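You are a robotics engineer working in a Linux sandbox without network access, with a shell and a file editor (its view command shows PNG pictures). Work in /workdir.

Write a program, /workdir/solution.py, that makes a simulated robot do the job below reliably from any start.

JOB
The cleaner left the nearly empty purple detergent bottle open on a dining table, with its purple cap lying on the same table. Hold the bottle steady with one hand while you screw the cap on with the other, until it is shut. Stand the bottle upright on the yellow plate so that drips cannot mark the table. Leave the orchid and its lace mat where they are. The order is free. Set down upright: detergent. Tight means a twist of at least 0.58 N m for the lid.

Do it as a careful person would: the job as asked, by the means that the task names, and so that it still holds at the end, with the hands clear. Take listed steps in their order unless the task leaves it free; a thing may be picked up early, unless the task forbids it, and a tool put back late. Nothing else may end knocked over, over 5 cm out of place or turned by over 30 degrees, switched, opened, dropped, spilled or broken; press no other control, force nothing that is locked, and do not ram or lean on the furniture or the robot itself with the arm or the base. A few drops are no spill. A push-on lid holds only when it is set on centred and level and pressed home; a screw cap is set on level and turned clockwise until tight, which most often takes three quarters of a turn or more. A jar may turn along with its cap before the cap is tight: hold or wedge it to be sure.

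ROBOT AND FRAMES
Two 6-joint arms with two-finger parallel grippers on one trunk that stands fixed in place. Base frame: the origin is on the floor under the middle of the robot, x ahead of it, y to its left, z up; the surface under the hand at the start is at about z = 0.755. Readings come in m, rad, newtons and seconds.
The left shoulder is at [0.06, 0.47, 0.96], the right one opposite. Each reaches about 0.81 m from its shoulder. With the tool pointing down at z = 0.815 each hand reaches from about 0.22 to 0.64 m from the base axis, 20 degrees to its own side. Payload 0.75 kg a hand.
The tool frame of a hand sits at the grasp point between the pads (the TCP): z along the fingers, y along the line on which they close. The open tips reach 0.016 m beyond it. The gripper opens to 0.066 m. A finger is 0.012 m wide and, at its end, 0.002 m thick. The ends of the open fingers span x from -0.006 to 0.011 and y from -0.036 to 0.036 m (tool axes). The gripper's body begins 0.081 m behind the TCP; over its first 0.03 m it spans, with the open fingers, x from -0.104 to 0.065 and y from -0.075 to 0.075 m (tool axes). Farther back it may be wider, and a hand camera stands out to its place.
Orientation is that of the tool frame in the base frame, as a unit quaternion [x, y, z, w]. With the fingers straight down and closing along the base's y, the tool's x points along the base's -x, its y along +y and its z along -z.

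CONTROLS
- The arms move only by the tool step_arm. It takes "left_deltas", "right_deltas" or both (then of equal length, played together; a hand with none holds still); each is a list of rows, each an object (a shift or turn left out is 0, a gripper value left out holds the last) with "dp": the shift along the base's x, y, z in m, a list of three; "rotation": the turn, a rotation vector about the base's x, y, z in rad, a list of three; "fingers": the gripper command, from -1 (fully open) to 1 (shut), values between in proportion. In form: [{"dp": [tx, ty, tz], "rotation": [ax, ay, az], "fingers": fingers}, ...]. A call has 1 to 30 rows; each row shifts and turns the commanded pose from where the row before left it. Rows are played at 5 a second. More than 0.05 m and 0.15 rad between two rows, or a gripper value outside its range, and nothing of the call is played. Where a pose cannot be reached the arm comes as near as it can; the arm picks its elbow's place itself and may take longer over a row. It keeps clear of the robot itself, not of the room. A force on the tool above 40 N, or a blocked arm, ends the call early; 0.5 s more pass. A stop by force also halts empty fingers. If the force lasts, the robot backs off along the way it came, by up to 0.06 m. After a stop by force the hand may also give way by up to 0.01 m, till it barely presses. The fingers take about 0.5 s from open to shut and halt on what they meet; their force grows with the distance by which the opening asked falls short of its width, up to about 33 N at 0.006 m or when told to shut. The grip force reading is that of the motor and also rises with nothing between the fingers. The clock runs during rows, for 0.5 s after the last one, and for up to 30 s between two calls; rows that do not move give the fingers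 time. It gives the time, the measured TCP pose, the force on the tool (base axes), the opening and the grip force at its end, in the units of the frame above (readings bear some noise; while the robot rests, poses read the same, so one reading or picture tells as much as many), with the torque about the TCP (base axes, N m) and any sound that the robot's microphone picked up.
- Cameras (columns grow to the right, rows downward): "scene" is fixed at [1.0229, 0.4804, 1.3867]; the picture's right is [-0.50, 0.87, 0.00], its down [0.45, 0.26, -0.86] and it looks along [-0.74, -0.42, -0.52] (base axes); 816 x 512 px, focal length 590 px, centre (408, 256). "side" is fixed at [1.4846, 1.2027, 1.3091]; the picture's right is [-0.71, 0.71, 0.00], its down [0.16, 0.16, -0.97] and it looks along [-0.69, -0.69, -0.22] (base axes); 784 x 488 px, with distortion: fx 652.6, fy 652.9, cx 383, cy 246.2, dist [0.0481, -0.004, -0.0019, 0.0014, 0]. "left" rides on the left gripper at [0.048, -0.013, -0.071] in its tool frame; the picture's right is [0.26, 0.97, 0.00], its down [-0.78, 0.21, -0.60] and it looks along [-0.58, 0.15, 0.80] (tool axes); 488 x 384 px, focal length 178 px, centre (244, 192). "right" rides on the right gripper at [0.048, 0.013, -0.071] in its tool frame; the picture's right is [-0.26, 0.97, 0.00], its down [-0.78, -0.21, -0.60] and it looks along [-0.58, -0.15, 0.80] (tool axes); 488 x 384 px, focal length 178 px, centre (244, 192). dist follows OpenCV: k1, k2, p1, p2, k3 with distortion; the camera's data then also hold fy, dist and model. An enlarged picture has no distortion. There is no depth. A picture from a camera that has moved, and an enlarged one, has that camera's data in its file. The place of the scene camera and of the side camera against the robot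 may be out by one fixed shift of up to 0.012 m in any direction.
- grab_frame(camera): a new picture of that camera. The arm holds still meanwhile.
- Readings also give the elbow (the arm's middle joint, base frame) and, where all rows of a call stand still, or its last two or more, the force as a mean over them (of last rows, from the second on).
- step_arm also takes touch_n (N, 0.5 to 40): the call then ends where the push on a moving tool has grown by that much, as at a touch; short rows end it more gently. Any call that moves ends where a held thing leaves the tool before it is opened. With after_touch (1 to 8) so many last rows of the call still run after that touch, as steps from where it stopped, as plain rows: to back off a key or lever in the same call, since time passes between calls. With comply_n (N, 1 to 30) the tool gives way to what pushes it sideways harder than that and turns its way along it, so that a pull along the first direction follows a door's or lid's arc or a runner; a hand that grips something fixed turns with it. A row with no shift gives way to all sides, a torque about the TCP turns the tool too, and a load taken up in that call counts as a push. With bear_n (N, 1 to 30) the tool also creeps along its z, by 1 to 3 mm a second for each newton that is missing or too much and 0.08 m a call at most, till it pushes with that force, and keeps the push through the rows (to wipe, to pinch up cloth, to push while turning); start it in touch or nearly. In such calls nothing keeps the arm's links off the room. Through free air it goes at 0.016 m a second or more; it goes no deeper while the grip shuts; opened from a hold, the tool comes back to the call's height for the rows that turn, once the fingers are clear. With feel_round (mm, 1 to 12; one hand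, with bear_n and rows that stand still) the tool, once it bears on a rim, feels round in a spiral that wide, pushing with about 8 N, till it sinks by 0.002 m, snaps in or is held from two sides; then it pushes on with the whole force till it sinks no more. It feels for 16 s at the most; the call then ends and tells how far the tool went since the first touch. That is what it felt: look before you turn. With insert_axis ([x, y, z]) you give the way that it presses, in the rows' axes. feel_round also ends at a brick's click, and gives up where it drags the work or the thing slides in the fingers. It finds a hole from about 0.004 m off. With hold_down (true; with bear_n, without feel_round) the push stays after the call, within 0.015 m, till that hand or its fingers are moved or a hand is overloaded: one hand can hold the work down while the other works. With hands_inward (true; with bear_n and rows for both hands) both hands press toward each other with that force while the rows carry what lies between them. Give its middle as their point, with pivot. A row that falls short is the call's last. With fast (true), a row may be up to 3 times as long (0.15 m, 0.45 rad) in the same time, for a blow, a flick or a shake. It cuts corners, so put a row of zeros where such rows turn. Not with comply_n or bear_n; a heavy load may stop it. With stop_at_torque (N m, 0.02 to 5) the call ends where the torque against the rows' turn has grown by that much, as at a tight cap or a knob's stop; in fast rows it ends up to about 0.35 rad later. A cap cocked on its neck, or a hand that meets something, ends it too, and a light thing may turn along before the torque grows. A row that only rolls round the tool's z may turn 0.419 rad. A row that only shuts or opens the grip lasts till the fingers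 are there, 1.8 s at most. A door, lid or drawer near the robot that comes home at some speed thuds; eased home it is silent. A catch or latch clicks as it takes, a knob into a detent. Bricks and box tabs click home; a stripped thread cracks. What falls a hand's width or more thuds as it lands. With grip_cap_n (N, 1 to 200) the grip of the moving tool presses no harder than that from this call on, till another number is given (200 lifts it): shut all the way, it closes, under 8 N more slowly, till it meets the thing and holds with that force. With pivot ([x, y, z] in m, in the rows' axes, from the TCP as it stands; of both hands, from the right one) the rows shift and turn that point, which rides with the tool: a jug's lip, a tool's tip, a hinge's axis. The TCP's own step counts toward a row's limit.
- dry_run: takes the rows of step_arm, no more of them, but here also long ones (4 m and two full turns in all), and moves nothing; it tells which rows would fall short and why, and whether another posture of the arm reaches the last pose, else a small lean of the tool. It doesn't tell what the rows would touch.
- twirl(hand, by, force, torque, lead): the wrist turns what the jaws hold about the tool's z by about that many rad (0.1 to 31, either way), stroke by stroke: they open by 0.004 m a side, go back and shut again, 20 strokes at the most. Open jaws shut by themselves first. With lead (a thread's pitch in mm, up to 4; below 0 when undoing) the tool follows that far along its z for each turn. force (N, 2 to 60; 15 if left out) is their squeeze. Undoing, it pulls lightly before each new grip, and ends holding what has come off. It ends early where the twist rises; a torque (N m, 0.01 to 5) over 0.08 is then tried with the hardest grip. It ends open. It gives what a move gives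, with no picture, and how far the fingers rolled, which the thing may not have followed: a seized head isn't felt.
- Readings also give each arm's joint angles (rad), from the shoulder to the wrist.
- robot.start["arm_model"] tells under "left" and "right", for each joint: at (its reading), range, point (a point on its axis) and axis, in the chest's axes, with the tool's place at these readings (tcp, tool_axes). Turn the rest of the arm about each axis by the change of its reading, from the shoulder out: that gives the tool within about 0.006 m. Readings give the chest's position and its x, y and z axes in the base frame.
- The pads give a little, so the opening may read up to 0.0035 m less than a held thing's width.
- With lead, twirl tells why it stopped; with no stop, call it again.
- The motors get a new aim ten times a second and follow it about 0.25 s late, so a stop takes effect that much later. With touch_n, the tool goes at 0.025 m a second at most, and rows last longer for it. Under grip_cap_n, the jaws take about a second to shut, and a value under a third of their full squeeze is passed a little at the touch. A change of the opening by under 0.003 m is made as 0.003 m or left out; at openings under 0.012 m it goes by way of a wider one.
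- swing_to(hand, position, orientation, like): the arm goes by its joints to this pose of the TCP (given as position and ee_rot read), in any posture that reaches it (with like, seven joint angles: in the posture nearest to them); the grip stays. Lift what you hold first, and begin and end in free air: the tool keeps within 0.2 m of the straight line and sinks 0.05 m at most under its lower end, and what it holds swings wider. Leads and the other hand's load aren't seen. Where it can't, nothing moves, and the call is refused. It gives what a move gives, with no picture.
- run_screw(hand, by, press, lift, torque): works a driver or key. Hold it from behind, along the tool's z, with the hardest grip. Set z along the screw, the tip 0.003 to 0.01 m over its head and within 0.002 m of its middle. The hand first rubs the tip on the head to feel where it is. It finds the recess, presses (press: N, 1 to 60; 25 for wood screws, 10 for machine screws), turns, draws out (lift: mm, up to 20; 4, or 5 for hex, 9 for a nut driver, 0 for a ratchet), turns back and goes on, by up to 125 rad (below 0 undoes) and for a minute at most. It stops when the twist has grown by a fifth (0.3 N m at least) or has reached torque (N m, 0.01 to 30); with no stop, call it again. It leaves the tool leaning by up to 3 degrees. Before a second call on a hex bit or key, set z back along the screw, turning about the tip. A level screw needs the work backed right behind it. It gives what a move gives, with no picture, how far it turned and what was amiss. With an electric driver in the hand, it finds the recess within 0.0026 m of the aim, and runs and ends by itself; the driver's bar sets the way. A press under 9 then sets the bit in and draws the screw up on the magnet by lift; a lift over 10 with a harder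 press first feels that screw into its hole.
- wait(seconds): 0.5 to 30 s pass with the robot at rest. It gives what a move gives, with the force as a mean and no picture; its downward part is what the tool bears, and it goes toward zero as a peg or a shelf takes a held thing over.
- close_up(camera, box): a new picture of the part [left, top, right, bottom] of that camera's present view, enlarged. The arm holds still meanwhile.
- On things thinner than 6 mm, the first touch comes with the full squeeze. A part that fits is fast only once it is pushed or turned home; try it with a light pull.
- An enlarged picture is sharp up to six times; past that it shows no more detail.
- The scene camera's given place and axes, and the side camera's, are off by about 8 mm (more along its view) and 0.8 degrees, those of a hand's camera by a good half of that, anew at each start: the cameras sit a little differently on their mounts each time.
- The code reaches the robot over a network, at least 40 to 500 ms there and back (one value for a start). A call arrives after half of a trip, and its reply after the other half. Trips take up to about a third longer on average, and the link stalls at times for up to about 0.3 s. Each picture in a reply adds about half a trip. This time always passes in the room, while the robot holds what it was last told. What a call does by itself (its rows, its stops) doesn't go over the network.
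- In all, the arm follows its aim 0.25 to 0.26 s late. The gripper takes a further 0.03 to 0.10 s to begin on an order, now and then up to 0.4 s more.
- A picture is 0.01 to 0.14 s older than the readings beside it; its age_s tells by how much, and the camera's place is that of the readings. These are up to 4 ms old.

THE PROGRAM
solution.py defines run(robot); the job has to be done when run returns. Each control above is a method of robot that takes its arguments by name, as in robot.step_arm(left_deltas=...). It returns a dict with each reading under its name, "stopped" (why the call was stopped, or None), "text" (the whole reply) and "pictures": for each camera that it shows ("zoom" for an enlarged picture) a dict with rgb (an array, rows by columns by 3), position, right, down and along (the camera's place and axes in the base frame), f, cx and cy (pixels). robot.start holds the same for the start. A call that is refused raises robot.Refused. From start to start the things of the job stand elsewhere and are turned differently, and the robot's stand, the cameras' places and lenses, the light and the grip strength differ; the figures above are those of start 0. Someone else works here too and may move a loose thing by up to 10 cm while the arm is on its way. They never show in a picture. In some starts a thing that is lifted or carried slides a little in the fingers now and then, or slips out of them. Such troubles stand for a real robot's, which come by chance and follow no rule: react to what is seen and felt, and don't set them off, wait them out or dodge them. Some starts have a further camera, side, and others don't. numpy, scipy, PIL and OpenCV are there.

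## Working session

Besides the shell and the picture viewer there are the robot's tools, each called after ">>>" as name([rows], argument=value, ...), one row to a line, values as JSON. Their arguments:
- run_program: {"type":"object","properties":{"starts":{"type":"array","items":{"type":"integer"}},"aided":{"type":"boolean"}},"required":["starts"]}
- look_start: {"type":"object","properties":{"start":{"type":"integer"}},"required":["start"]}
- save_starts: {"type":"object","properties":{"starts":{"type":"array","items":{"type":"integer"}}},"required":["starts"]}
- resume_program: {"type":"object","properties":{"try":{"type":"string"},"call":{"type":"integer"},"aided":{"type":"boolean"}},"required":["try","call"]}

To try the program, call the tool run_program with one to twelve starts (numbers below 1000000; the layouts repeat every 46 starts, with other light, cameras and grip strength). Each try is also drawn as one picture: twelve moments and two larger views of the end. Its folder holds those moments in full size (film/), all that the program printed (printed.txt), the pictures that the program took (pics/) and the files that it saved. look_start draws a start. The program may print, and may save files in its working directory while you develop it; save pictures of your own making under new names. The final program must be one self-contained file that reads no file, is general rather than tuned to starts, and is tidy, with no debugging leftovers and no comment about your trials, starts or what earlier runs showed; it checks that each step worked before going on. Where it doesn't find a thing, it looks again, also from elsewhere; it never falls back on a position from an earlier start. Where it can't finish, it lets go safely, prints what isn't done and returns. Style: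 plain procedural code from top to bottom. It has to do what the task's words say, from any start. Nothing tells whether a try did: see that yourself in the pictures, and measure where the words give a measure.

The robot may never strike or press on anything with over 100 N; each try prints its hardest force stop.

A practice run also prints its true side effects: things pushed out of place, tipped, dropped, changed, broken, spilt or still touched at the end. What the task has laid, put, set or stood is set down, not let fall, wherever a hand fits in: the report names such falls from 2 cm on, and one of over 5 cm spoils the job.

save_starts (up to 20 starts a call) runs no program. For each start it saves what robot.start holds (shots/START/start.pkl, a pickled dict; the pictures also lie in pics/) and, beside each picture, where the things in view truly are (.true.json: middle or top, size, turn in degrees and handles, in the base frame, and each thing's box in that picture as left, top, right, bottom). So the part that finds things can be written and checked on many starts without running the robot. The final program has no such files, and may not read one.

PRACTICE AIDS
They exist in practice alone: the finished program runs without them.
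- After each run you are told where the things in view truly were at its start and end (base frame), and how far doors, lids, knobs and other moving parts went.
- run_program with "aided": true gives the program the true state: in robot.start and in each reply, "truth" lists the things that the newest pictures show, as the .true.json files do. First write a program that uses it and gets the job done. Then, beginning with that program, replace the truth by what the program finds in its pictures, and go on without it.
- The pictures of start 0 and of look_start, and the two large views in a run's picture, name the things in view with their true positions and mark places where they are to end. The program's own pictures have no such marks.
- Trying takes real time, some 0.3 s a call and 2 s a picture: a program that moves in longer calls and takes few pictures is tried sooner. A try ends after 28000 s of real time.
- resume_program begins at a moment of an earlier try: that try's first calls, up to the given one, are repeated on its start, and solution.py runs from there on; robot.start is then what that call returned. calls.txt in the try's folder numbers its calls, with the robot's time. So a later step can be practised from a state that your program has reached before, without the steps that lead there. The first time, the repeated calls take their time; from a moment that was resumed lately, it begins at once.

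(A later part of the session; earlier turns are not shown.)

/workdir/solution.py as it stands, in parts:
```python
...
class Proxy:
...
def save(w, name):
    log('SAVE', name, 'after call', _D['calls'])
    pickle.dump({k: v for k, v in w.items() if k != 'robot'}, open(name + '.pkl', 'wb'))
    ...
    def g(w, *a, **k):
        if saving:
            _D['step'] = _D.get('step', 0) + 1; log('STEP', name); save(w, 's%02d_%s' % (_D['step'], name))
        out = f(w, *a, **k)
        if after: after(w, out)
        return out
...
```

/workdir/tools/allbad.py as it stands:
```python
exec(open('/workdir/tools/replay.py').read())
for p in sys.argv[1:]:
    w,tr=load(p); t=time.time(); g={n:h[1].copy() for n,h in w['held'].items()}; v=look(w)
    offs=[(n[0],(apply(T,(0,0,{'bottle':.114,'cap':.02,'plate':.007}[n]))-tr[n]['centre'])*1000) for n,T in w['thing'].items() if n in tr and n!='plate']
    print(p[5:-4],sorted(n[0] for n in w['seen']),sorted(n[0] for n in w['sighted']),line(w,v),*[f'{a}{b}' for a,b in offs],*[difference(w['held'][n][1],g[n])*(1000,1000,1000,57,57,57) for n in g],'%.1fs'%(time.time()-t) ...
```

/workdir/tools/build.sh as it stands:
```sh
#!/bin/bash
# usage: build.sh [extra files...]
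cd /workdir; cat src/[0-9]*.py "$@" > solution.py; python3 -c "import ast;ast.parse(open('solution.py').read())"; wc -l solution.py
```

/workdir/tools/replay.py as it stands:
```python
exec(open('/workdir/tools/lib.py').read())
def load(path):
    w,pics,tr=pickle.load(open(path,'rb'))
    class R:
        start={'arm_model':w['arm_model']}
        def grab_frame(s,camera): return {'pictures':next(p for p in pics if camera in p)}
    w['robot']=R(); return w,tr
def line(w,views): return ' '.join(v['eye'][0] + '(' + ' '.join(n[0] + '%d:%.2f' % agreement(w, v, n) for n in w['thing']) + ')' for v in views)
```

```bash
cd /workdir && cat tools/steps.sh; tools/steps.sh 025 | cut -c1-260; python3 tools/jumps.py 025 | cut -c1-200 | head -30; for d in runs/025_start*/; do echo -n "$d "; grep -h "twist [0-9-]" $d/dev.txt | awk '{print $2}' | sort -n | tail -3 | tr '\n' ' '; grep -c "STOP" $d/dev.txt; done; python3 tools/allbad.py runs/025_start*/bad*.pkl | cut -c1-200
```

```text
#!/bin/bash
# usage: steps.sh NNN -- one line per step for each start of a batch
for d in /workdir/runs/$1_start*; do echo "=== $(basename $d) anew $(grep -c ANEW $d/dev.txt) bad $(ls $d | grep -c '^bad')"; grep -E "STEP|RESULT|STOP|REFUSED|PLAN" $d/dev.txt | sed -E 's/ +/ /g; s/.*STOP stopped in row/!/; s/\(left hand\): (the )?//; s/RESULT //; s/STEP /@/; s/(reach_for|pinch) True/./; s/PLAN (cap|bottle) //; s/tilt //; s/heading //; s/ goal.*//' | cut -c1-30 | tr '\n' ' ' | sed -E 's/ +/ /g; s/\. \./../g'; echo; done
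=== 025_start100 anew 6 bad 0
@stage_cap left 0 -35 .. @bring_bottle left 10 -37 .. @hold_bottle .. @put_cap_on .. line_up True ! 15 it sank and bears again, seat True @screw_cap .. ! 19 torque grew by the amount tighten True @stand_on_plate left 0 -45 .. 
=== 025_start101 anew 3 bad 0
@stage_cap left 0 -34 .. @bring_bottle left 20 -56 .. @bring_bottle left 10 -54 .. @hold_bottle .. @put_cap_on .. line_up True ! 15 it sank and bears again, seat True @screw_cap .. ! 19 torque grew by the amount tighten True @stand_on_plate left 1 -47 .. 
=== 025_start102 anew 8 bad 0
@stage_cap left 30 -100 .. @bring_bottle left 30 -53 .. @hold_bottle .. @put_cap_on .. line_up True seat True @screw_cap .. @screw_cap .. ! 3 torque grew by the amount tighten True @stand_on_plate left 0 -50 .. 
=== 025_start103 anew 3 bad 0
@stage_cap left 10 -30 .. @bring_bottle left 30 -67 .. @hold_bottle .. @put_cap_on .. line_up True seat True @screw_cap .. @screw_cap .. ! 4 torque grew by the amount tighten True @stand_on_plate left 10 -36 .. 
=== 025_start104 anew 2 bad 0
@stage_cap left 0 -34 .. @bring_bottle left 20 -48 .. @hold_bottle .. @put_cap_on .. line_up True seat True @screw_cap .. ! 19 torque grew by the amount tighten True @stand_on_plate left 0 -46 .. 
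=== 025_start105 anew 5 bad 1
@stage_cap left 10 -31 .. @bring_bottle left 30 -52 .. @bring_bottle left 0 -24 .. @hold_bottle .. @put_cap_on .. line_up False line_up True seat True @screw_cap .. @screw_cap .. ! 4 torque grew by the amount tighten True @stand_on_plate left 1 -37 .. 
=== 025_start106 anew 4 bad 0
@stage_cap left 0 -35 .. @bring_bottle left 10 -56 .. @hold_bottle .. @put_cap_on .. line_up True seat True @screw_cap .. ! 18 torque grew by the amount tighten True @stand_on_plate left 0 -46 .. 
=== 025_start107 anew 3 bad 0
@stage_cap left 10 -35 .. @bring_bottle left 41 -54 .. @hold_bottle .. @put_cap_on .. line_up False line_up True seat True @screw_cap .. @screw_cap .. ! 4 torque grew by the amount tighten True @stand_on_plate left 1 -42 .. 
=== 025_start46 anew 1 bad 0
@stage_cap left 10 -25 .. @bring_bottle left 40 -23 .. @hold_bottle .. @put_cap_on .. line_up True seat True @screw_cap .. @screw_cap .. ! 4 torque grew by the amount tighten True @stand_on_plate left 1 -49 .. 
=== 025_start63 anew 8 bad 0
@stage_cap left 10 -35 .. @bring_bottle left 20 -51 .. @bring_bottle left 10 -50 .. @hold_bottle .. @put_cap_on .. line_up False line_up True ! 15 it sank and bears again, seat True @screw_cap .. ! 19 torque grew by the amount tighten True @stand_on_plate left
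=== 025_start98 anew 2 bad 0
@stage_cap left 10 -40 .. @bring_bottle left 30 -55 .. @hold_bottle .. @put_cap_on .. line_up True seat True @screw_cap .. tighten True @stand_on_plate left 0 -50 .. 
=== 025_start99 anew 3 bad 0
@stage_cap left 10 -30 .. @bring_bottle left 30 -51 .. @hold_bottle .. @put_cap_on .. line_up True seat True @screw_cap .. @screw_cap .. ! 4 torque grew by the amount tighten True @stand_on_plate left 0 -40 .. 
025_start100 | cap z in hand (32.9, 33.4)
025_start101 | cap z in hand (32.9, 33.9)
      slides bottle@17:[ 9. -3. 20.  0.  1.]
025_start102 | cap z in hand (30.0, 31.0)
025_start103 | cap z in hand (30.0, 31.6)
025_start104 | cap z in hand (34.3, 34.9)
025_start105 | cap z in hand (31.9, 33.0)
025_start106 | cap z in hand (36.5, 37.3)
      slides cap@7:[ 3. -0.  8.  0. -0.] bottle@16:[-4. -1. 17.  3.  0.]
025_start107 | cap z in hand (32.8, 39.7)
      slides cap@30:[ 2. -0.  6. -0. -0.]
025_start46 | cap z in hand (30.5, 32.9)
025_start63 | cap z in hand (32.1, 33.3)
      slides cap@7:[ 1. -0.  4. -0.  0.] bottle@16:[ 4. -1. 24.  2.  0.]
025_start98 | cap z in hand (31.8, 32.6)
025_start99 | cap z in hand (30.9, 32.5)
runs/025_start100/ 0.75 0.81 0.91 2
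runs/025_start101/ 0.77 0.82 0.90 2
runs/025_start102/ 0.72 0.84 0.87 1
runs/025_start103/ 0.82 0.85 0.92 1
runs/025_start104/ 0.77 0.83 0.89 1
runs/025_start105/ 0.83 0.88 0.91 1
runs/025_start106/ 0.78 0.81 0.89 1
runs/025_start107/ 0.84 0.84 0.93 1
runs/025_start46/ 0.83 0.84 0.89 1
runs/025_start63/ 0.84 0.85 0.92 2
runs/025_start98/ 0.82 0.84 0.87 0
runs/025_start99/ 0.82 0.83 0.91 1
025_start105/bad28 ['b', 'c', 'p'] ['l', 's'] s(p305:1.00 b160:0.78 c100:0.93) l(p0:0.00 b317:0.90 c0:0.00) r(p13:0.92 b95:0.51 c0:0.00) [-0.1 -0.4  0.   0.1  0.   0.1] 1.0s
```

View /workdir/runs/025_start105/film.png

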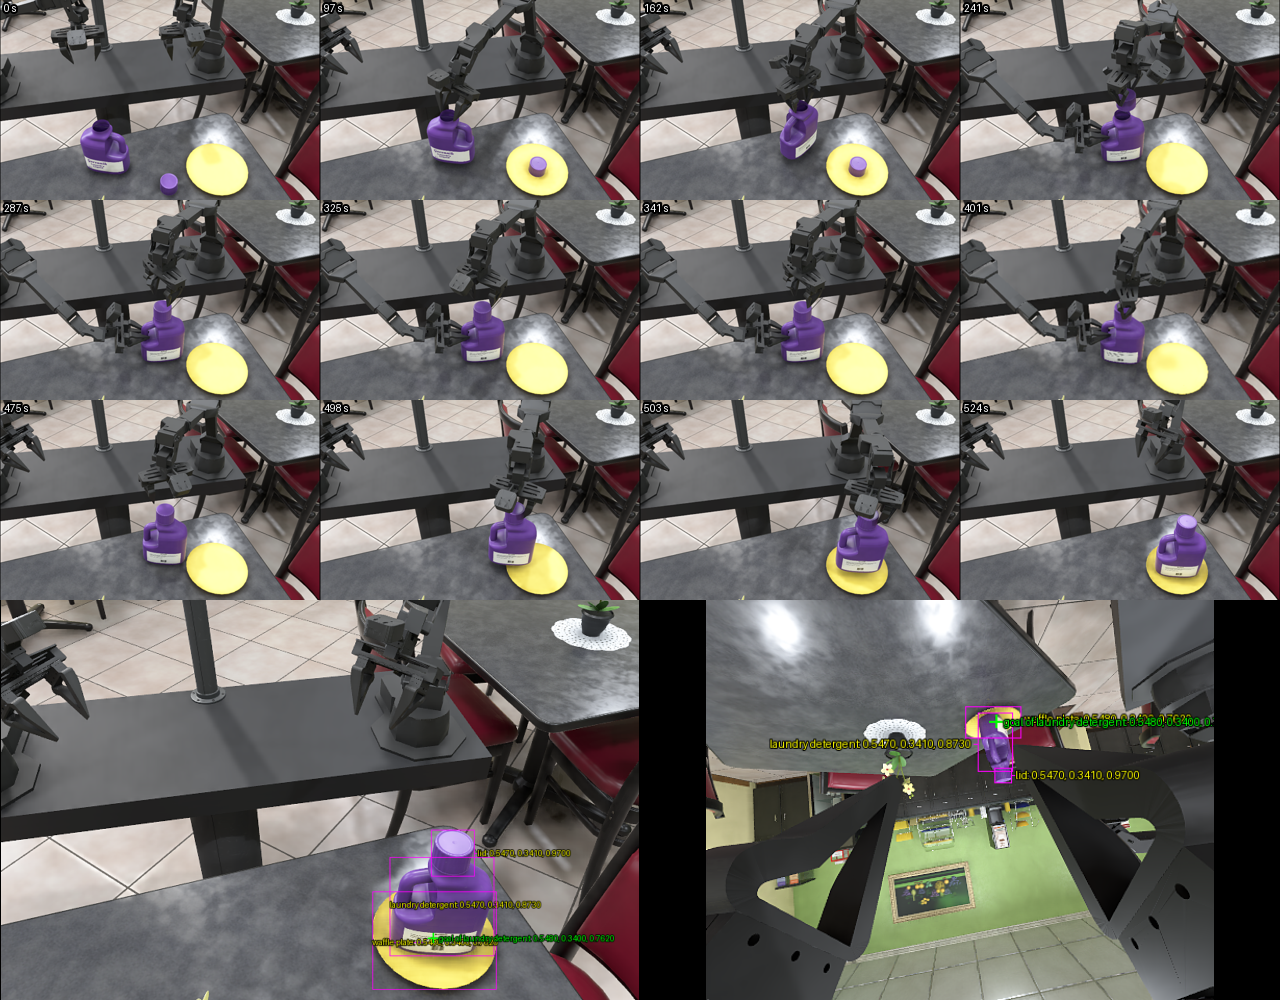

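```bash
cd /workdir && tools/build.sh && cp -r src src_025 && md5sum solution.py && grep -n -i "open(\|pickle\|import os\|truth\|debug\|trial\|todo" solution.py; grep -n "print(" solution.py; sed -n '/^# -* getting ready/,$p' solution.py | sed -n '1,60p;270,370p'
```

```text
1425 solution.py
5f0bcf3b30d56c886659dfca536d1020  solution.py
809:        print(f"The {name} slipped out of the fingers.")
819:        print("A move was refused:", reason)
1095:            print("The cap has come off the neck.")
1424:    print("The cap is tight." if w["tight"] else "Not done: the cap is not screwed on tight.")
1425:    print("The bottle is on the plate." if is_on_plate(w) else "Not done: the bottle is not on the plate.")
# ---------------------------------------------------------------- getting ready

def wake(robot):
    """Bring the hands to their waiting places, calibrate the cameras and find the things."""
    start = robot.start
    w = {"robot": robot, "now": start, "shape": dict(SHAPES), "thing": {}, "held": {},
         "error": dict.fromkeys(EYES, np.zeros(6)), "expected": dict.fromkeys(EYES, np.zeros(6)),
         "sightings": {hand: {} for hand in HANDS}, "told_mount": {"scene": np.eye(4)}, "shoulder": {},
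         "seen": set(), "sighted": set(), "turned": 0.0, "asked": TIGHT, "tight": False}
    for hand in HANDS:
        camera = reported_camera(start["pictures"][hand])
        w["told_mount"][hand] = np.linalg.inv(read_tool(w, hand)) @ camera
        w["shoulder"][hand] = np.add(start["chest position"], start["arm_model"][hand]["point"][1])
    w["mount"] = dict(w["told_mount"])
    first = {eye: make_view(w, eye, start["pictures"][eye]) for eye in EYES}
    locate(w, [first["scene"]], "plate")
    if "plate" in w["thing"]:
        w["landmark"] = w["thing"].pop("plate")
    for hand in ("right", "left"):
        move(w, hand, [watch_pose(hand)])
    calibrate(w, first)
    return w


def check_cap(w):
    """Look. If a bottle that should be capped is bare and the cap lies about, count it as loose again."""
    views = look(w)
    if "bottle" in w["thing"] and "cap" not in w["shape"]:
        bare = dict(w, shape=dict(SHAPES), thing=dict(w["thing"]))
        if support(bare, views, "bottle") > support(w, views, "bottle"):
            locate(bare, views, "cap")
        if "cap" in bare["thing"]:
            print("The cap has come off the neck.")
            w.update(shape=bare["shape"], thing=bare["thing"], turned=0.0, tight=False)


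def find_things(w):
    """Look, if need be also from elsewhere. True if the places of all things are known."""
    check_cap(w)
    if is_steadied(w) and ("bottle" not in w["seen"] or lean_of(w["thing"]["bottle"]) > 0.05):
        withdraw(w, "right")                    # let it stand level again
        check_cap(w)
    for shift in (0, 0.12, -0.12):
        if w["seen"] != set(w["shape"]):
            for hand in HANDS:
                if w["now"][hand + "_width"] > OPENING - 0.004:
                    travel(w, hand, watch_pose(hand, shift))
            check_cap(w)
    if "plate" in w["thing"]:
        w.setdefault("landmark", w["thing"]["plate"])
    return len(w["thing"]) == len(w["shape"])


def on_plate(w, yaw):
    return standing(*w["thing"]["plate"][:2, 3], yaw, TABLE_Z + PLATE_FLOOR)


def table_spots(w, xs, ys):
    """Places on the table, counted from where the plate stood at first."""
    return [standing(*w["landmark"][:2, 3] + offset, WORK_YAW) for offset in product(xs, ys)]


def play_both(w, changes):
    left, right = ([row(change / 2)] * 2 + [{}] for change in changes)
    return step_arms(w, left_deltas=left, right_deltas=right)


def tighten(w):
    """Turn on in small steps while the twist grows, then take the strain off. True if it got tight.

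    The arms give way to the twist, so each step also presses both hands back to their places. Where
    the pads slide on the cap, less of a margin has to do.
    """
    places = np.array([w["now"][hand + "_position"] for hand in HANDS])
    strain, felt, most = np.zeros((2, 6)), [0.0], 0.0
    for step in range(30):
        runs_free = most < SNUG and step > 8
        if most >= w["asked"] or runs_free or wrist_angle(w) < -WRIST_TURN or not both_hold(w):
            break
        push = np.zeros((2, 6))
        push[:, :2] = (places - [w["now"][hand + "_position"] for hand in HANDS])[:, :2].clip(-0.003, 0.003)
        strain += push
        push[0, 3:] = read_tool(w, "left")[:3, 2] * 0.03 * (felt[-1] < w["asked"])
        play_both(w, push)
        felt.append(read_twist(w))
        most = max(most, np.mean(felt[-2:]) * both_hold(w))
        if felt[-1] < felt[-2] - 0.15:
            w["asked"] = max(w["asked"] - 0.05, TIGHT_ENOUGH)
    play_both(w, -strain)
    for _ in range(10):
        if read_twist(w) < SNUG:
            break
        turn_hand(w, -0.03)
    return most >= w["asked"]


def screw_cap(w):
    """Turn the cap by one stroke of the wrist, and tighten it if it comes home."""
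    bottle = w["thing"]["bottle"]
    heading = bearing(w, "left", bottle[:3, 3]) + WRIST_TURN - 0.1
    grip = np.linalg.inv(bottle) @ backed(tool_pose(apply(bottle, (0, 0, SEAT_Z + CAP_GRIP)), heading), PAD)
    if reach_for(w, "left", "bottle", grip) and pinch(w, "left", CAP_WIDTH):
        for _ in range(6):
            room = wrist_angle(w) + WRIST_TURN - 1.0          # the rest is kept for tightening
            if room < 0.1 or w["tight"] or not both_hold(w):
                break
            before = wrist_angle(w)
            free = turn_hand(w, min(room, 2.8), stop_at_torque=SNUG, bear_n=4) and read_twist(w) < SNUG
            w["turned"] += before - wrist_angle(w)
            if not free and w["turned"] < LEAST_TURN:   # cocked: back out of the thread and start again
                turn_hand(w, -min(w["turned"] + 0.5, WRIST_TURN - wrist_angle(w)))
                w["turned"] = 0.0
            elif not free:
                w["tight"] = tighten(w)
    let_go(w, "left")


# ---------------------------------------------------------------- the job

def stand_on_plate(w):
    """Carry the shut bottle to the middle of the plate, or nearer to it if no grasp gets there."""
    withdraw(w, "right")
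    look(w)
    goals = turned_all_ways([(0, on_plate(w, 0))])
    return bring(w, "bottle", HANDS, goals) or bring_toward(w, "bottle", w["landmark"])


def is_on_plate(w):
    return ({"bottle", "plate"} <= w["seen"] and gap(w["thing"]["bottle"], w["thing"]["plate"]) < 0.02
            and lean_of(w["thing"]["bottle"]) < 0.05)


def run(robot):
    w = wake(robot)
    for _ in range(24):
        if not find_things(w) or (w["tight"] and is_on_plate(w)):
            break
        if w["tight"]:
            stand_on_plate(w)
        elif "cap" in w["thing"] and upright_grip(w, w["thing"]["cap"]) is None:
            stage_cap(w)
        elif not is_steadied(w) and not at_work_place(w):
            bring_bottle(w)
        elif not is_steadied(w):
            hold_bottle(w)
        elif "cap" in w["thing"]:
            put_cap_on(w)
        else:
            screw_cap(w)
    for hand in HANDS:
        withdraw(w, hand)
    look(w)
    print("The cap is tight." if w["tight"] else "Not done: the cap is not screwed on tight.")
    print("The bottle is on the plate." if is_on_plate(w) else "Not done: the bottle is not on the plate.")
```

>>> run_program(starts=[20,21,22,23,24,25,26,27,28,29,30,31])

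```text
start 20: the program ran to its end; ended at 410 s after 391 calls; force stops 0; side effects: none; picture: runs/026_start20/film.png
truly, at the start (base frame, m): laundry detergent middle [0.528, -0.056, 0.869], turned 49.0 degrees; waffle plate middle [0.551, 0.34, 0.762], turned -135.0 degrees; lid middle [0.587, 0.163, 0.775], turned -135.0 degrees
truly, at the end (base frame, m): laundry detergent middle [0.551, 0.34, 0.873], turned -105.0 degrees; waffle plate middle [0.551, 0.34, 0.762], turned -135.0 degrees; lid middle [0.551, 0.34, 0.97], turned 24.0 degrees
The cap is tight.
The bottle is on the plate.

start 21: the program ran to its end; ended at 361 s after 359 calls; force stops 0; side effects: none; picture: runs/026_start21/film.png
truly, at the start (base frame, m): laundry detergent middle [0.491, -0.036, 0.869], turned 14.0 degrees; waffle plate middle [0.516, 0.304, 0.762], turned -135.0 degrees; lid middle [0.552, 0.127, 0.775], turned -135.0 degrees
truly, at the end (base frame, m): laundry detergent middle [0.517, 0.303, 0.873], turned -105.0 degrees; waffle plate middle [0.516, 0.304, 0.762], turned -135.0 degrees; lid middle [0.517, 0.303, 0.97], turned 15.0 degrees
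The cap is tight.
The bottle is on the plate.

start 22: the program ran to its end; ended at 315 s after 356 calls; force stops 0; side effects: none; picture: runs/026_start22/film.png
truly, at the start (base frame, m): laundry detergent middle [0.443, -0.017, 0.869], turned -57.0 degrees; waffle plate middle [0.445, 0.304, 0.762], turned -135.0 degrees; lid middle [0.481, 0.127, 0.775], turned -135.0 degrees
truly, at the end (base frame, m): laundry detergent middle [0.443, 0.305, 0.873], turned -105.0 degrees; waffle plate middle [0.443, 0.305, 0.762], turned -135.0 degrees; lid middle [0.443, 0.305, 0.97], turned 15.0 degrees
The cap is tight.
The bottle is on the plate.

start 23: the program ran to its end; ended at 361 s after 350 calls; force stops 0; side effects: none; picture: runs/026_start23/film.png
truly, at the start (base frame, m): laundry detergent middle [0.488, -0.011, 0.869], turned 141.0 degrees; waffle plate middle [0.516, 0.304, 0.762], turned -135.0 degrees; lid middle [0.552, 0.127, 0.775], turned -135.0 degrees
truly, at the end (base frame, m): laundry detergent middle [0.516, 0.305, 0.873], turned -104.0 degrees; waffle plate middle [0.516, 0.304, 0.762], turned -135.0 degrees; lid middle [0.516, 0.305, 0.97], turned 19.0 degrees
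The cap is tight.
The bottle is on the plate.

start 24: the program ran to its end; ended at 348 s after 338 calls; force stops 0; side effects: none; picture: runs/026_start24/film.png
truly, at the start (base frame, m): laundry detergent middle [0.397, 0.003, 0.869], turned 126.0 degrees; waffle plate middle [0.481, 0.339, 0.762], turned -135.0 degrees; lid middle [0.516, 0.163, 0.775], turned -135.0 degrees
truly, at the end (base frame, m): laundry detergent middle [0.481, 0.342, 0.873], turned -104.0 degrees; waffle plate middle [0.477, 0.34, 0.762], turned -135.0 degrees; lid middle [0.481, 0.342, 0.97], turned 10.0 degrees
The cap is tight.
The bottle is on the plate.

start 25: the program ran to its end; ended at 371 s after 325 calls; force stops 0; side effects: none; picture: runs/026_start25/film.png
truly, at the start (base frame, m): laundry detergent middle [0.445, 0.014, 0.869], turned -55.0 degrees; waffle plate middle [0.481, 0.269, 0.762], turned -135.0 degrees; lid middle [0.516, 0.092, 0.775], turned -135.0 degrees
truly, at the end (base frame, m): laundry detergent middle [0.481, 0.27, 0.873], turned -105.0 degrees; waffle plate middle [0.478, 0.27, 0.762], turned -135.0 degrees; lid middle [0.481, 0.27, 0.97], turned 24.0 degrees
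The cap is tight.
The bottle is on the plate.

start 26: the program ran to its end; ended at 476 s after 401 calls; force stops 0; side effects: none; picture: runs/026_start26/film.png
truly, at the start (base frame, m): laundry detergent middle [0.43, -0.003, 0.869], turned 75.0 degrees; waffle plate middle [0.516, 0.304, 0.762], turned -135.0 degrees; lid middle [0.552, 0.127, 0.775], turned -135.0 degrees
truly, at the end (base frame, m): laundry detergent middle [0.517, 0.306, 0.873], turned -106.0 degrees; waffle plate middle [0.516, 0.304, 0.762], turned -135.0 degrees; lid middle [0.517, 0.306, 0.97], turned 5.0 degrees
The cap is tight.
The bottle is on the plate.

start 27: the program ran to its end; ended at 443 s after 332 calls; force stops 0; side effects: none; picture: runs/026_start27/film.png
truly, at the start (base frame, m): laundry detergent middle [0.464, -0.047, 0.869], turned 10.0 degrees; waffle plate middle [0.516, 0.304, 0.762], turned -135.0 degrees; lid middle [0.552, 0.127, 0.775], turned -135.0 degrees
truly, at the end (base frame, m): laundry detergent middle [0.516, 0.306, 0.873], turned -104.0 degrees; waffle plate middle [0.515, 0.305, 0.762], turned -135.0 degrees; lid middle [0.516, 0.306, 0.97], turned 19.0 degrees
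The cap is tight.
The bottle is on the plate.

start 28: the program ran to its end; ended at 463 s after 379 calls; force stops 0; side effects: none; picture: runs/026_start28/film.png
truly, at the start (base frame, m): laundry detergent middle [0.441, -0.061, 0.869], turned -73.0 degrees; waffle plate middle [0.481, 0.269, 0.762], turned -135.0 degrees; lid middle [0.516, 0.092, 0.775], turned -135.0 degrees
truly, at the end (base frame, m): laundry detergent middle [0.483, 0.269, 0.873], turned -105.0 degrees; waffle plate middle [0.478, 0.27, 0.762], turned -135.0 degrees; lid middle [0.483, 0.269, 0.97], turned -3.0 degrees
The cap is tight.
The bottle is on the plate.

start 29: the program ran to its end; ended at 318 s after 331 calls; force stops 0; side effects: none; picture: runs/026_start29/film.png
truly, at the start (base frame, m): laundry detergent middle [0.474, 0.03, 0.869], turned 139.0 degrees; waffle plate middle [0.481, 0.339, 0.762], turned -135.0 degrees; lid middle [0.516, 0.163, 0.775], turned -135.0 degrees
truly, at the end (base frame, m): laundry detergent middle [0.481, 0.34, 0.873], turned -104.0 degrees; waffle plate middle [0.479, 0.34, 0.762], turned -135.0 degrees; lid middle [0.481, 0.34, 0.97], turned 5.0 degrees
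The cap is tight.
The bottle is on the plate.

start 30: the program ran to its end; ended at 469 s after 426 calls; force stops 0; side effects: none; picture: runs/026_start30/film.png
truly, at the start (base frame, m): laundry detergent middle [0.454, -0.042, 0.869], turned 34.0 degrees; waffle plate middle [0.481, 0.34, 0.762], turned -135.0 degrees; lid middle [0.516, 0.163, 0.775], turned -135.0 degrees
truly, at the end (base frame, m): laundry detergent middle [0.482, 0.341, 0.873], turned -105.0 degrees; waffle plate middle [0.48, 0.34, 0.762], turned -135.0 degrees; lid middle [0.482, 0.341, 0.97], turned 5.0 degrees
The bottle slipped out of the fingers.
The bottle slipped out of the fingers.
The cap is tight.
The bottle is on the plate.

start 31: the program ran to its end; ended at 381 s after 348 calls; force stops 0; side effects: none; picture: runs/026_start31/film.png
truly, at the start (base frame, m): laundry detergent middle [0.44, -0.031, 0.869], turned 20.0 degrees; waffle plate middle [0.445, 0.304, 0.762], turned -135.0 degrees; lid middle [0.481, 0.127, 0.775], turned -135.0 degrees
truly, at the end (base frame, m): laundry detergent middle [0.447, 0.305, 0.873], turned -105.0 degrees; waffle plate middle [0.444, 0.305, 0.762], turned -135.0 degrees; lid middle [0.447, 0.305, 0.97], turned 33.0 degrees
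The cap is tight.
The bottle is on the plate.
```

```bash
cd /workdir && md5sum solution.py && ls runs/026_start30 runs/026_start30/film && head -c 1200 runs/026_start30/calls.txt; echo; grep -n -i "crack\|thud\|left the\|slipp" runs/026_start*/calls.txt | cut -c1-220 | head; python3 - <<'EOF'
from PIL import Image, ImageDraw
ims=[]
for s in range(20,32):
    im=Image.open(f'/workdir/runs/026_start{s}/film.png').convert('RGB').crop((0,600,640,1000)).resize((400,250))
    ImageDraw.Draw(im).text((4,4),str(s),fill=(0,255,0)); ims.append(im)
out=Image.new('RGB',(1600,750))
for k,im in enumerate(ims): out.paste(im,(k%4*400,k//4*250))
out.save('/tmp/ends.png')
EOF
```

```text
5f0bcf3b30d56c886659dfca536d1020  solution.py
runs/026_start30:
calls.txt
film
film.png
pics
printed.txt
solution.py

runs/026_start30/film:
00_0s.png
01_64s.png
02_125s.png
03_200s.png
04_232s.png
05_279s.png
06_320s.png
07_399s.png
08_421s.png
09_438s.png
10_450s.png
11_469s.png
1 4.0 s step_arm
2 7.5 s step_arm
3 7.7 s grab_frame
4 8.0 s grab_frame
5 8.3 s grab_frame
6 13.2 s grab_frame
7 13.5 s grab_frame
8 13.8 s grab_frame
9 16.3 s step_arm
10 16.5 s grab_frame
11 16.8 s grab_frame
12 17.1 s grab_frame
13 19.5 s step_arm
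14 19.7 s grab_frame
15 20.1 s grab_frame
16 20.4 s grab_frame
17 22.2 s step_arm
18 22.4 s grab_frame
19 22.8 s grab_frame
20 23.1 s grab_frame
21 25.1 s step_arm
22 25.3 s grab_frame
23 25.6 s grab_frame
24 25.9 s grab_frame
25 27.7 s step_arm
26 30.0 s step_arm
27 31.2 s step_arm
28 32.7 s step_arm
29 34.2 s step_arm
30 34.4 s grab_frame
31 34.7 s grab_frame
32 35.0 s grab_frame
33 37.8 s step_arm
34 38.2 s grab_frame
35 38.5 s grab_frame
36 38.8 s grab_frame
37 41.4 s step_arm
38 41.6 s grab_frame
39 41.9 s grab_frame
40 42.2 s grab_frame
41 43.8 s step_arm
42 44.0 s grab_frame
43 44.3 s grab_frame
44 44.6 s grab_frame
45 46.8 s step_arm
46 48.4 s step_arm
47 50.7 s step_arm
48 53.0 s step_arm
49 55.3 s step_arm
50 57.6 s step_arm
51 58.7 s step_arm
52 60.6 s step_arm
53 60.8 s grab_frame
54 61.1 s grab_frame
55 61.4 s grab_frame
56 63.9 s step_arm
57 64.1 s grab_frame
58 64.4 s grab_frame
59 64.7 s grab_frame
60 67.1 s step_arm
61
```

View /tmp/ends.png

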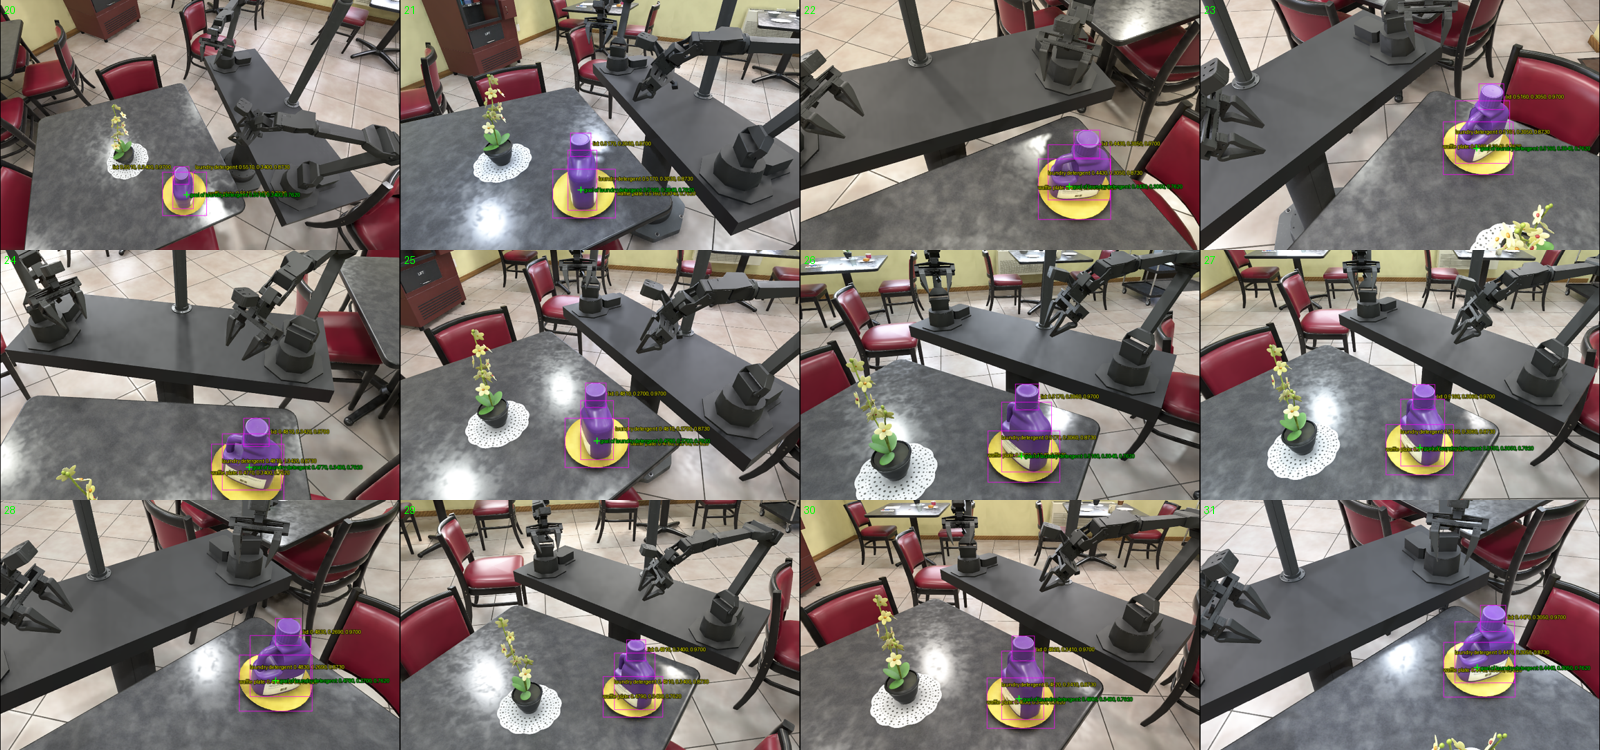

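View /workdir/runs/026_start30/film.png

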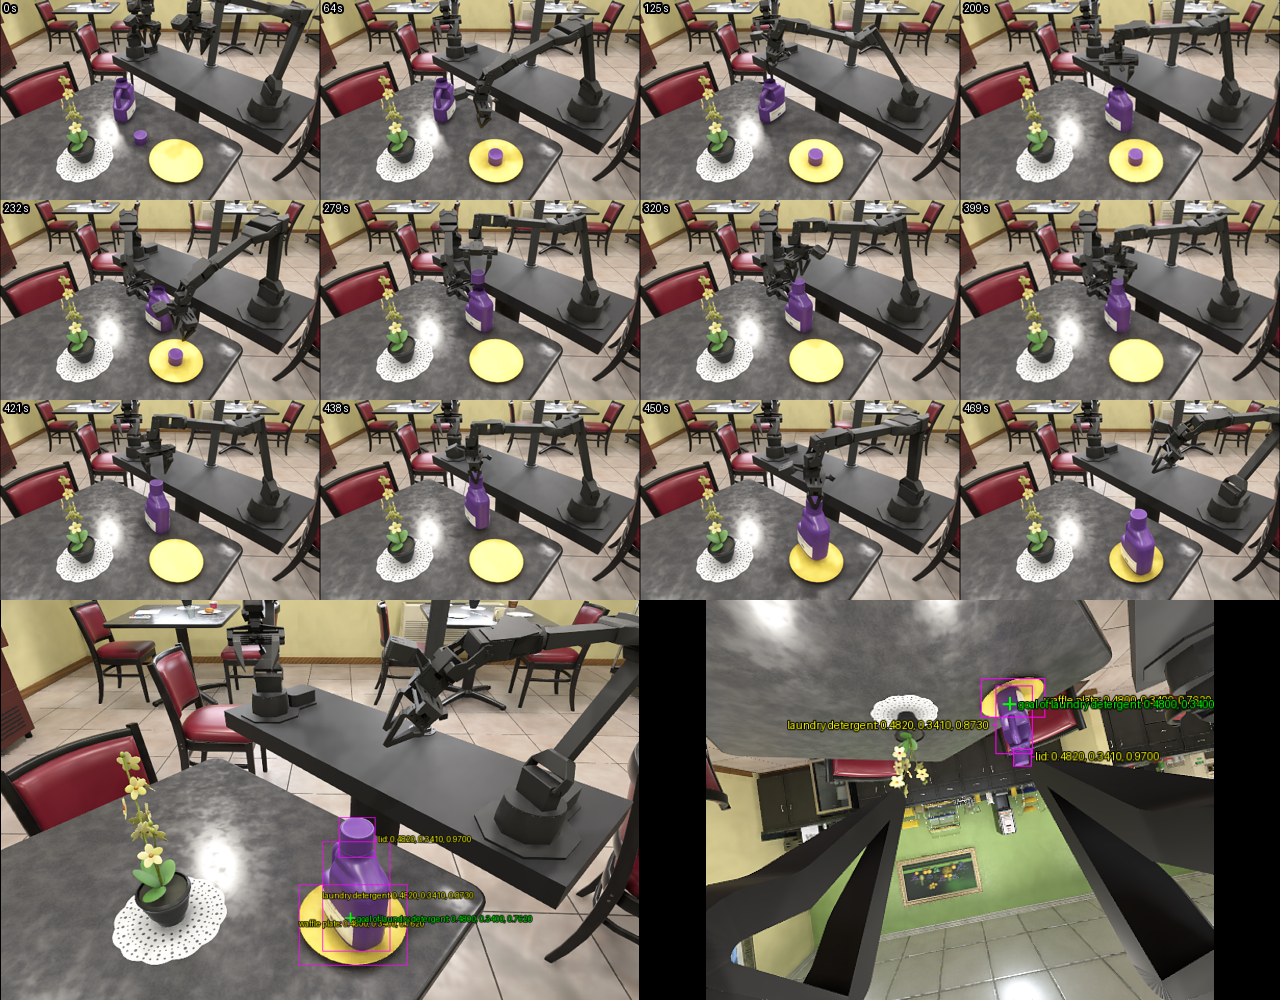

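>>> run_program(starts=[32,33,34,35,36,37,38,39,40,41,42,43])

```text
start 32: the program ran to its end; ended at 468 s after 358 calls; force stops 0; side effects: none; picture: runs/027_start32/film.png
truly, at the start (base frame, m): laundry detergent middle [0.438, -0.091, 0.869], turned -58.0 degrees; waffle plate middle [0.481, 0.269, 0.762], turned -135.0 degrees; lid middle [0.516, 0.092, 0.775], turned -135.0 degrees
truly, at the end (base frame, m): laundry detergent middle [0.482, 0.268, 0.873], turned -104.0 degrees; waffle plate middle [0.48, 0.269, 0.762], turned -135.0 degrees; lid middle [0.482, 0.268, 0.97], turned 28.0 degrees
The cap is tight.
The bottle is on the plate.

start 33: the program ran to its end; ended at 365 s after 357 calls; force stops 1, the hardest at 40 N; side effects: none; picture: runs/027_start33/film.png
truly, at the start (base frame, m): laundry detergent middle [0.508, -0.024, 0.869], turned 171.0 degrees; waffle plate middle [0.516, 0.304, 0.762], turned -135.0 degrees; lid middle [0.552, 0.127, 0.775], turned -135.0 degrees
truly, at the end (base frame, m): laundry detergent middle [0.518, 0.307, 0.873], turned -104.0 degrees; waffle plate middle [0.513, 0.305, 0.762], turned -135.0 degrees; lid middle [0.518, 0.307, 0.97], turned 32.0 degrees
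The bottle slipped out of the fingers.
The cap is tight.
The bottle is on the plate.

start 34: the program ran to its end; ended at 390 s after 325 calls; force stops 0; side effects: none; picture: runs/027_start34/film.png
truly, at the start (base frame, m): laundry detergent middle [0.429, -0.013, 0.869], turned -156.0 degrees; waffle plate middle [0.481, 0.339, 0.762], turned -135.0 degrees; lid middle [0.516, 0.163, 0.775], turned -135.0 degrees
truly, at the end (base frame, m): laundry detergent middle [0.482, 0.341, 0.873], turned -105.0 degrees; waffle plate middle [0.48, 0.34, 0.762], turned -135.0 degrees; lid middle [0.482, 0.341, 0.97], turned 14.0 degrees
The cap is tight.
The bottle is on the plate.

start 35: the program ran to its end; ended at 380 s after 356 calls; force stops 0; side effects: none; picture: runs/027_start35/film.png
truly, at the start (base frame, m): laundry detergent middle [0.443, -0.011, 0.869], turned -49.0 degrees; waffle plate middle [0.516, 0.304, 0.762], turned -135.0 degrees; lid middle [0.552, 0.127, 0.775], turned -135.0 degrees
truly, at the end (base frame, m): laundry detergent middle [0.518, 0.306, 0.873], turned -105.0 degrees; waffle plate middle [0.515, 0.305, 0.762], turned -135.0 degrees; lid middle [0.518, 0.306, 0.97], turned 14.0 degrees
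The cap is tight.
The bottle is on the plate.

start 36: the program ran to its end; ended at 384 s after 338 calls; force stops 0; side effects: none; picture: runs/027_start36/film.png
truly, at the start (base frame, m): laundry detergent middle [0.419, -0.02, 0.869], turned -91.0 degrees; waffle plate middle [0.481, 0.34, 0.762], turned -135.0 degrees; lid middle [0.516, 0.163, 0.775], turned -135.0 degrees
truly, at the end (base frame, m): laundry detergent middle [0.482, 0.341, 0.873], turned -105.0 degrees; waffle plate middle [0.48, 0.34, 0.762], turned -135.0 degrees; lid middle [0.482, 0.341, 0.97], turned 29.0 degrees
The cap is tight.
The bottle is on the plate.

start 37: the program ran to its end; ended at 430 s after 369 calls; force stops 0; side effects: none; picture: runs/027_start37/film.png
truly, at the start (base frame, m): laundry detergent middle [0.411, 0.008, 0.869], turned 22.0 degrees; waffle plate middle [0.481, 0.34, 0.762], turned -135.0 degrees; lid middle [0.516, 0.163, 0.775], turned -135.0 degrees
truly, at the end (base frame, m): laundry detergent middle [0.481, 0.341, 0.873], turned -105.0 degrees; waffle plate middle [0.48, 0.34, 0.762], turned -135.0 degrees; lid middle [0.481, 0.341, 0.97], turned 7.0 degrees
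The cap is tight.
The bottle is on the plate.

start 38: the program ran to its end; ended at 384 s after 390 calls; force stops 0; side effects: none; picture: runs/027_start38/film.png
truly, at the start (base frame, m): laundry detergent middle [0.472, 0.018, 0.869], turned 158.0 degrees; waffle plate middle [0.516, 0.304, 0.762], turned -135.0 degrees; lid middle [0.552, 0.127, 0.775], turned -135.0 degrees
truly, at the end (base frame, m): laundry detergent middle [0.517, 0.306, 0.873], turned -106.0 degrees; waffle plate middle [0.515, 0.304, 0.762], turned -135.0 degrees; lid middle [0.517, 0.306, 0.97], turned 8.0 degrees
The cap is tight.
The bottle is on the plate.

start 39: the program ran to its end; ended at 351 s after 325 calls; force stops 0; side effects: none; picture: runs/027_start39/film.png
truly, at the start (base frame, m): laundry detergent middle [0.436, -0.023, 0.869], turned -118.0 degrees; waffle plate middle [0.481, 0.339, 0.762], turned -135.0 degrees; lid middle [0.516, 0.163, 0.775], turned -135.0 degrees
truly, at the end (base frame, m): laundry detergent middle [0.484, 0.339, 0.873], turned -105.0 degrees; waffle plate middle [0.48, 0.34, 0.762], turned -135.0 degrees; lid middle [0.484, 0.339, 0.97], turned 13.0 degrees
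The cap is tight.
The bottle is on the plate.

start 40: the program ran to its end; ended at 508 s after 412 calls; force stops 0; side effects: none; picture: runs/027_start40/film.png
truly, at the start (base frame, m): laundry detergent middle [0.467, -0.012, 0.869], turned 30.0 degrees; waffle plate middle [0.516, 0.304, 0.762], turned -135.0 degrees; lid middle [0.552, 0.127, 0.775], turned -135.0 degrees
truly, at the end (base frame, m): laundry detergent middle [0.514, 0.304, 0.873], turned -105.0 degrees; waffle plate middle [0.515, 0.304, 0.762], turned -135.0 degrees; lid middle [0.514, 0.304, 0.97], turned 2.0 degrees
The bottle slipped out of the fingers.
The cap is tight.
The bottle is on the plate.

start 41: the program ran to its end; ended at 467 s after 369 calls; force stops 0; side effects: none; picture: runs/027_start41/film.png
truly, at the start (base frame, m): laundry detergent middle [0.448, 0.003, 0.869], turned 140.0 degrees; waffle plate middle [0.481, 0.269, 0.762], turned -135.0 degrees; lid middle [0.516, 0.092, 0.775], turned -135.0 degrees
truly, at the end (base frame, m): laundry detergent middle [0.481, 0.272, 0.873], turned -106.0 degrees; waffle plate middle [0.478, 0.27, 0.762], turned -135.0 degrees; lid middle [0.481, 0.272, 0.97], turned 14.0 degrees
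The cap is tight.
The bottle is on the plate.

start 42: the program ran to its end; ended at 690 s after 562 calls; force stops 0; side effects: none; picture: runs/027_start42/film.png
truly, at the start (base frame, m): laundry detergent middle [0.431, -0.054, 0.869], turned 67.0 degrees; waffle plate middle [0.516, 0.304, 0.762], turned -135.0 degrees; lid middle [0.552, 0.127, 0.775], turned -135.0 degrees
truly, at the end (base frame, m): laundry detergent middle [0.517, 0.306, 0.873], turned -90.0 degrees; waffle plate middle [0.514, 0.305, 0.762], turned -135.0 degrees; lid middle [0.517, 0.306, 0.97], turned 28.0 degrees
The cap is tight.
The bottle is on the plate.

start 43: the program ran to its end; ended at 479 s after 384 calls; force stops 0; side effects: none; picture: runs/027_start43/film.png
truly, at the start (base frame, m): laundry detergent middle [0.433, -0.058, 0.869], turned -113.0 degrees; waffle plate middle [0.481, 0.269, 0.762], turned -135.0 degrees; lid middle [0.516, 0.092, 0.775], turned -135.0 degrees
truly, at the end (base frame, m): laundry detergent middle [0.483, 0.269, 0.873], turned -106.0 degrees; waffle plate middle [0.481, 0.269, 0.762], turned -135.0 degrees; lid middle [0.483, 0.269, 0.97], turned 8.0 degrees
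The cap is tight.
The bottle is on the plate.
```

>>> run_program(starts=[44,45])

```text
start 44: the program ran to its end; ended at 456 s after 380 calls; force stops 0; side effects: none; picture: runs/028_start44/film.png
truly, at the start (base frame, m): laundry detergent middle [0.466, -0.076, 0.869], turned 61.0 degrees; waffle plate middle [0.481, 0.269, 0.762], turned -135.0 degrees; lid middle [0.516, 0.092, 0.775], turned -135.0 degrees
truly, at the end (base frame, m): laundry detergent middle [0.483, 0.268, 0.873], turned -105.0 degrees; waffle plate middle [0.48, 0.269, 0.762], turned -135.0 degrees; lid middle [0.483, 0.268, 0.97], turned 19.0 degrees
The cap is tight.
The bottle is on the plate.

start 45: the program ran to its end; ended at 426 s after 407 calls; force stops 0; side effects: none; picture: runs/028_start45/film.png
truly, at the start (base frame, m): laundry detergent middle [0.491, -0.013, 0.869], turned 86.0 degrees; waffle plate middle [0.516, 0.304, 0.762], turned -135.0 degrees; lid middle [0.552, 0.127, 0.775], turned -135.0 degrees
truly, at the end (base frame, m): laundry detergent middle [0.518, 0.305, 0.873], turned -105.0 degrees; waffle plate middle [0.516, 0.304, 0.762], turned -135.0 degrees; lid middle [0.518, 0.305, 0.97], turned 17.0 degrees
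The cap is tight.
The bottle is on the plate.
```

```bash
cd /workdir && md5sum solution.py runs/02[678]_start*/solution.py | cut -d' ' -f1 | sort | uniq -c; for s in 33 42; do echo "== $s"; awk '{print $2,$4}' runs/027_start$s/calls.txt | python3 -c "
import sys
L=[l.split() for l in sys.stdin]; g=[]
for t,k in L:
    if k in('wait','close_up'):
        if g and g[-1][0]==k and float(t)-g[-1][2]<14: g[-1][2]=float(t); g[-1][3]+=1
        else: g.append([k,float(t),float(t),1])
print(g)"; awk 'NF>4' runs/027_start$s/calls.txt | cut -c1-200 | head; done; python3 - <<'EOF'
from PIL import Image, ImageDraw
ims=[]
for s in range(32,46):
    r='027' if s<44 else '028'
    im=Image.open(f'/workdir/runs/{r}_start{s}/film.png').convert('RGB').crop((0,600,640,1000)).resize((400,250))
    ImageDraw.Draw(im).text((4,4),str(s),fill=(0,255,0)); ims.append(im)
out=Image.new('RGB',(1600,1000))
for k,im in enumerate(ims): out.paste(im,(k%4*400,k//4*250))
out.save('/tmp/ends.png')
EOF
```

```text
     27 5f0bcf3b30d56c886659dfca536d1020
== 33
[['close_up', 191.2, 209.2, 5], ['wait', 234.2, 295.5, 39]]
== 42
[['close_up', 242.0, 251.7, 3], ['close_up', 281.1, 281.1, 1], ['close_up', 342.3, 375.5, 11], ['close_up', 395.8, 395.8, 1], ['close_up', 458.5, 490.6, 10], ['close_up', 516.4, 516.4, 1], ['wait', 540.1, 615.5, 45]]
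```

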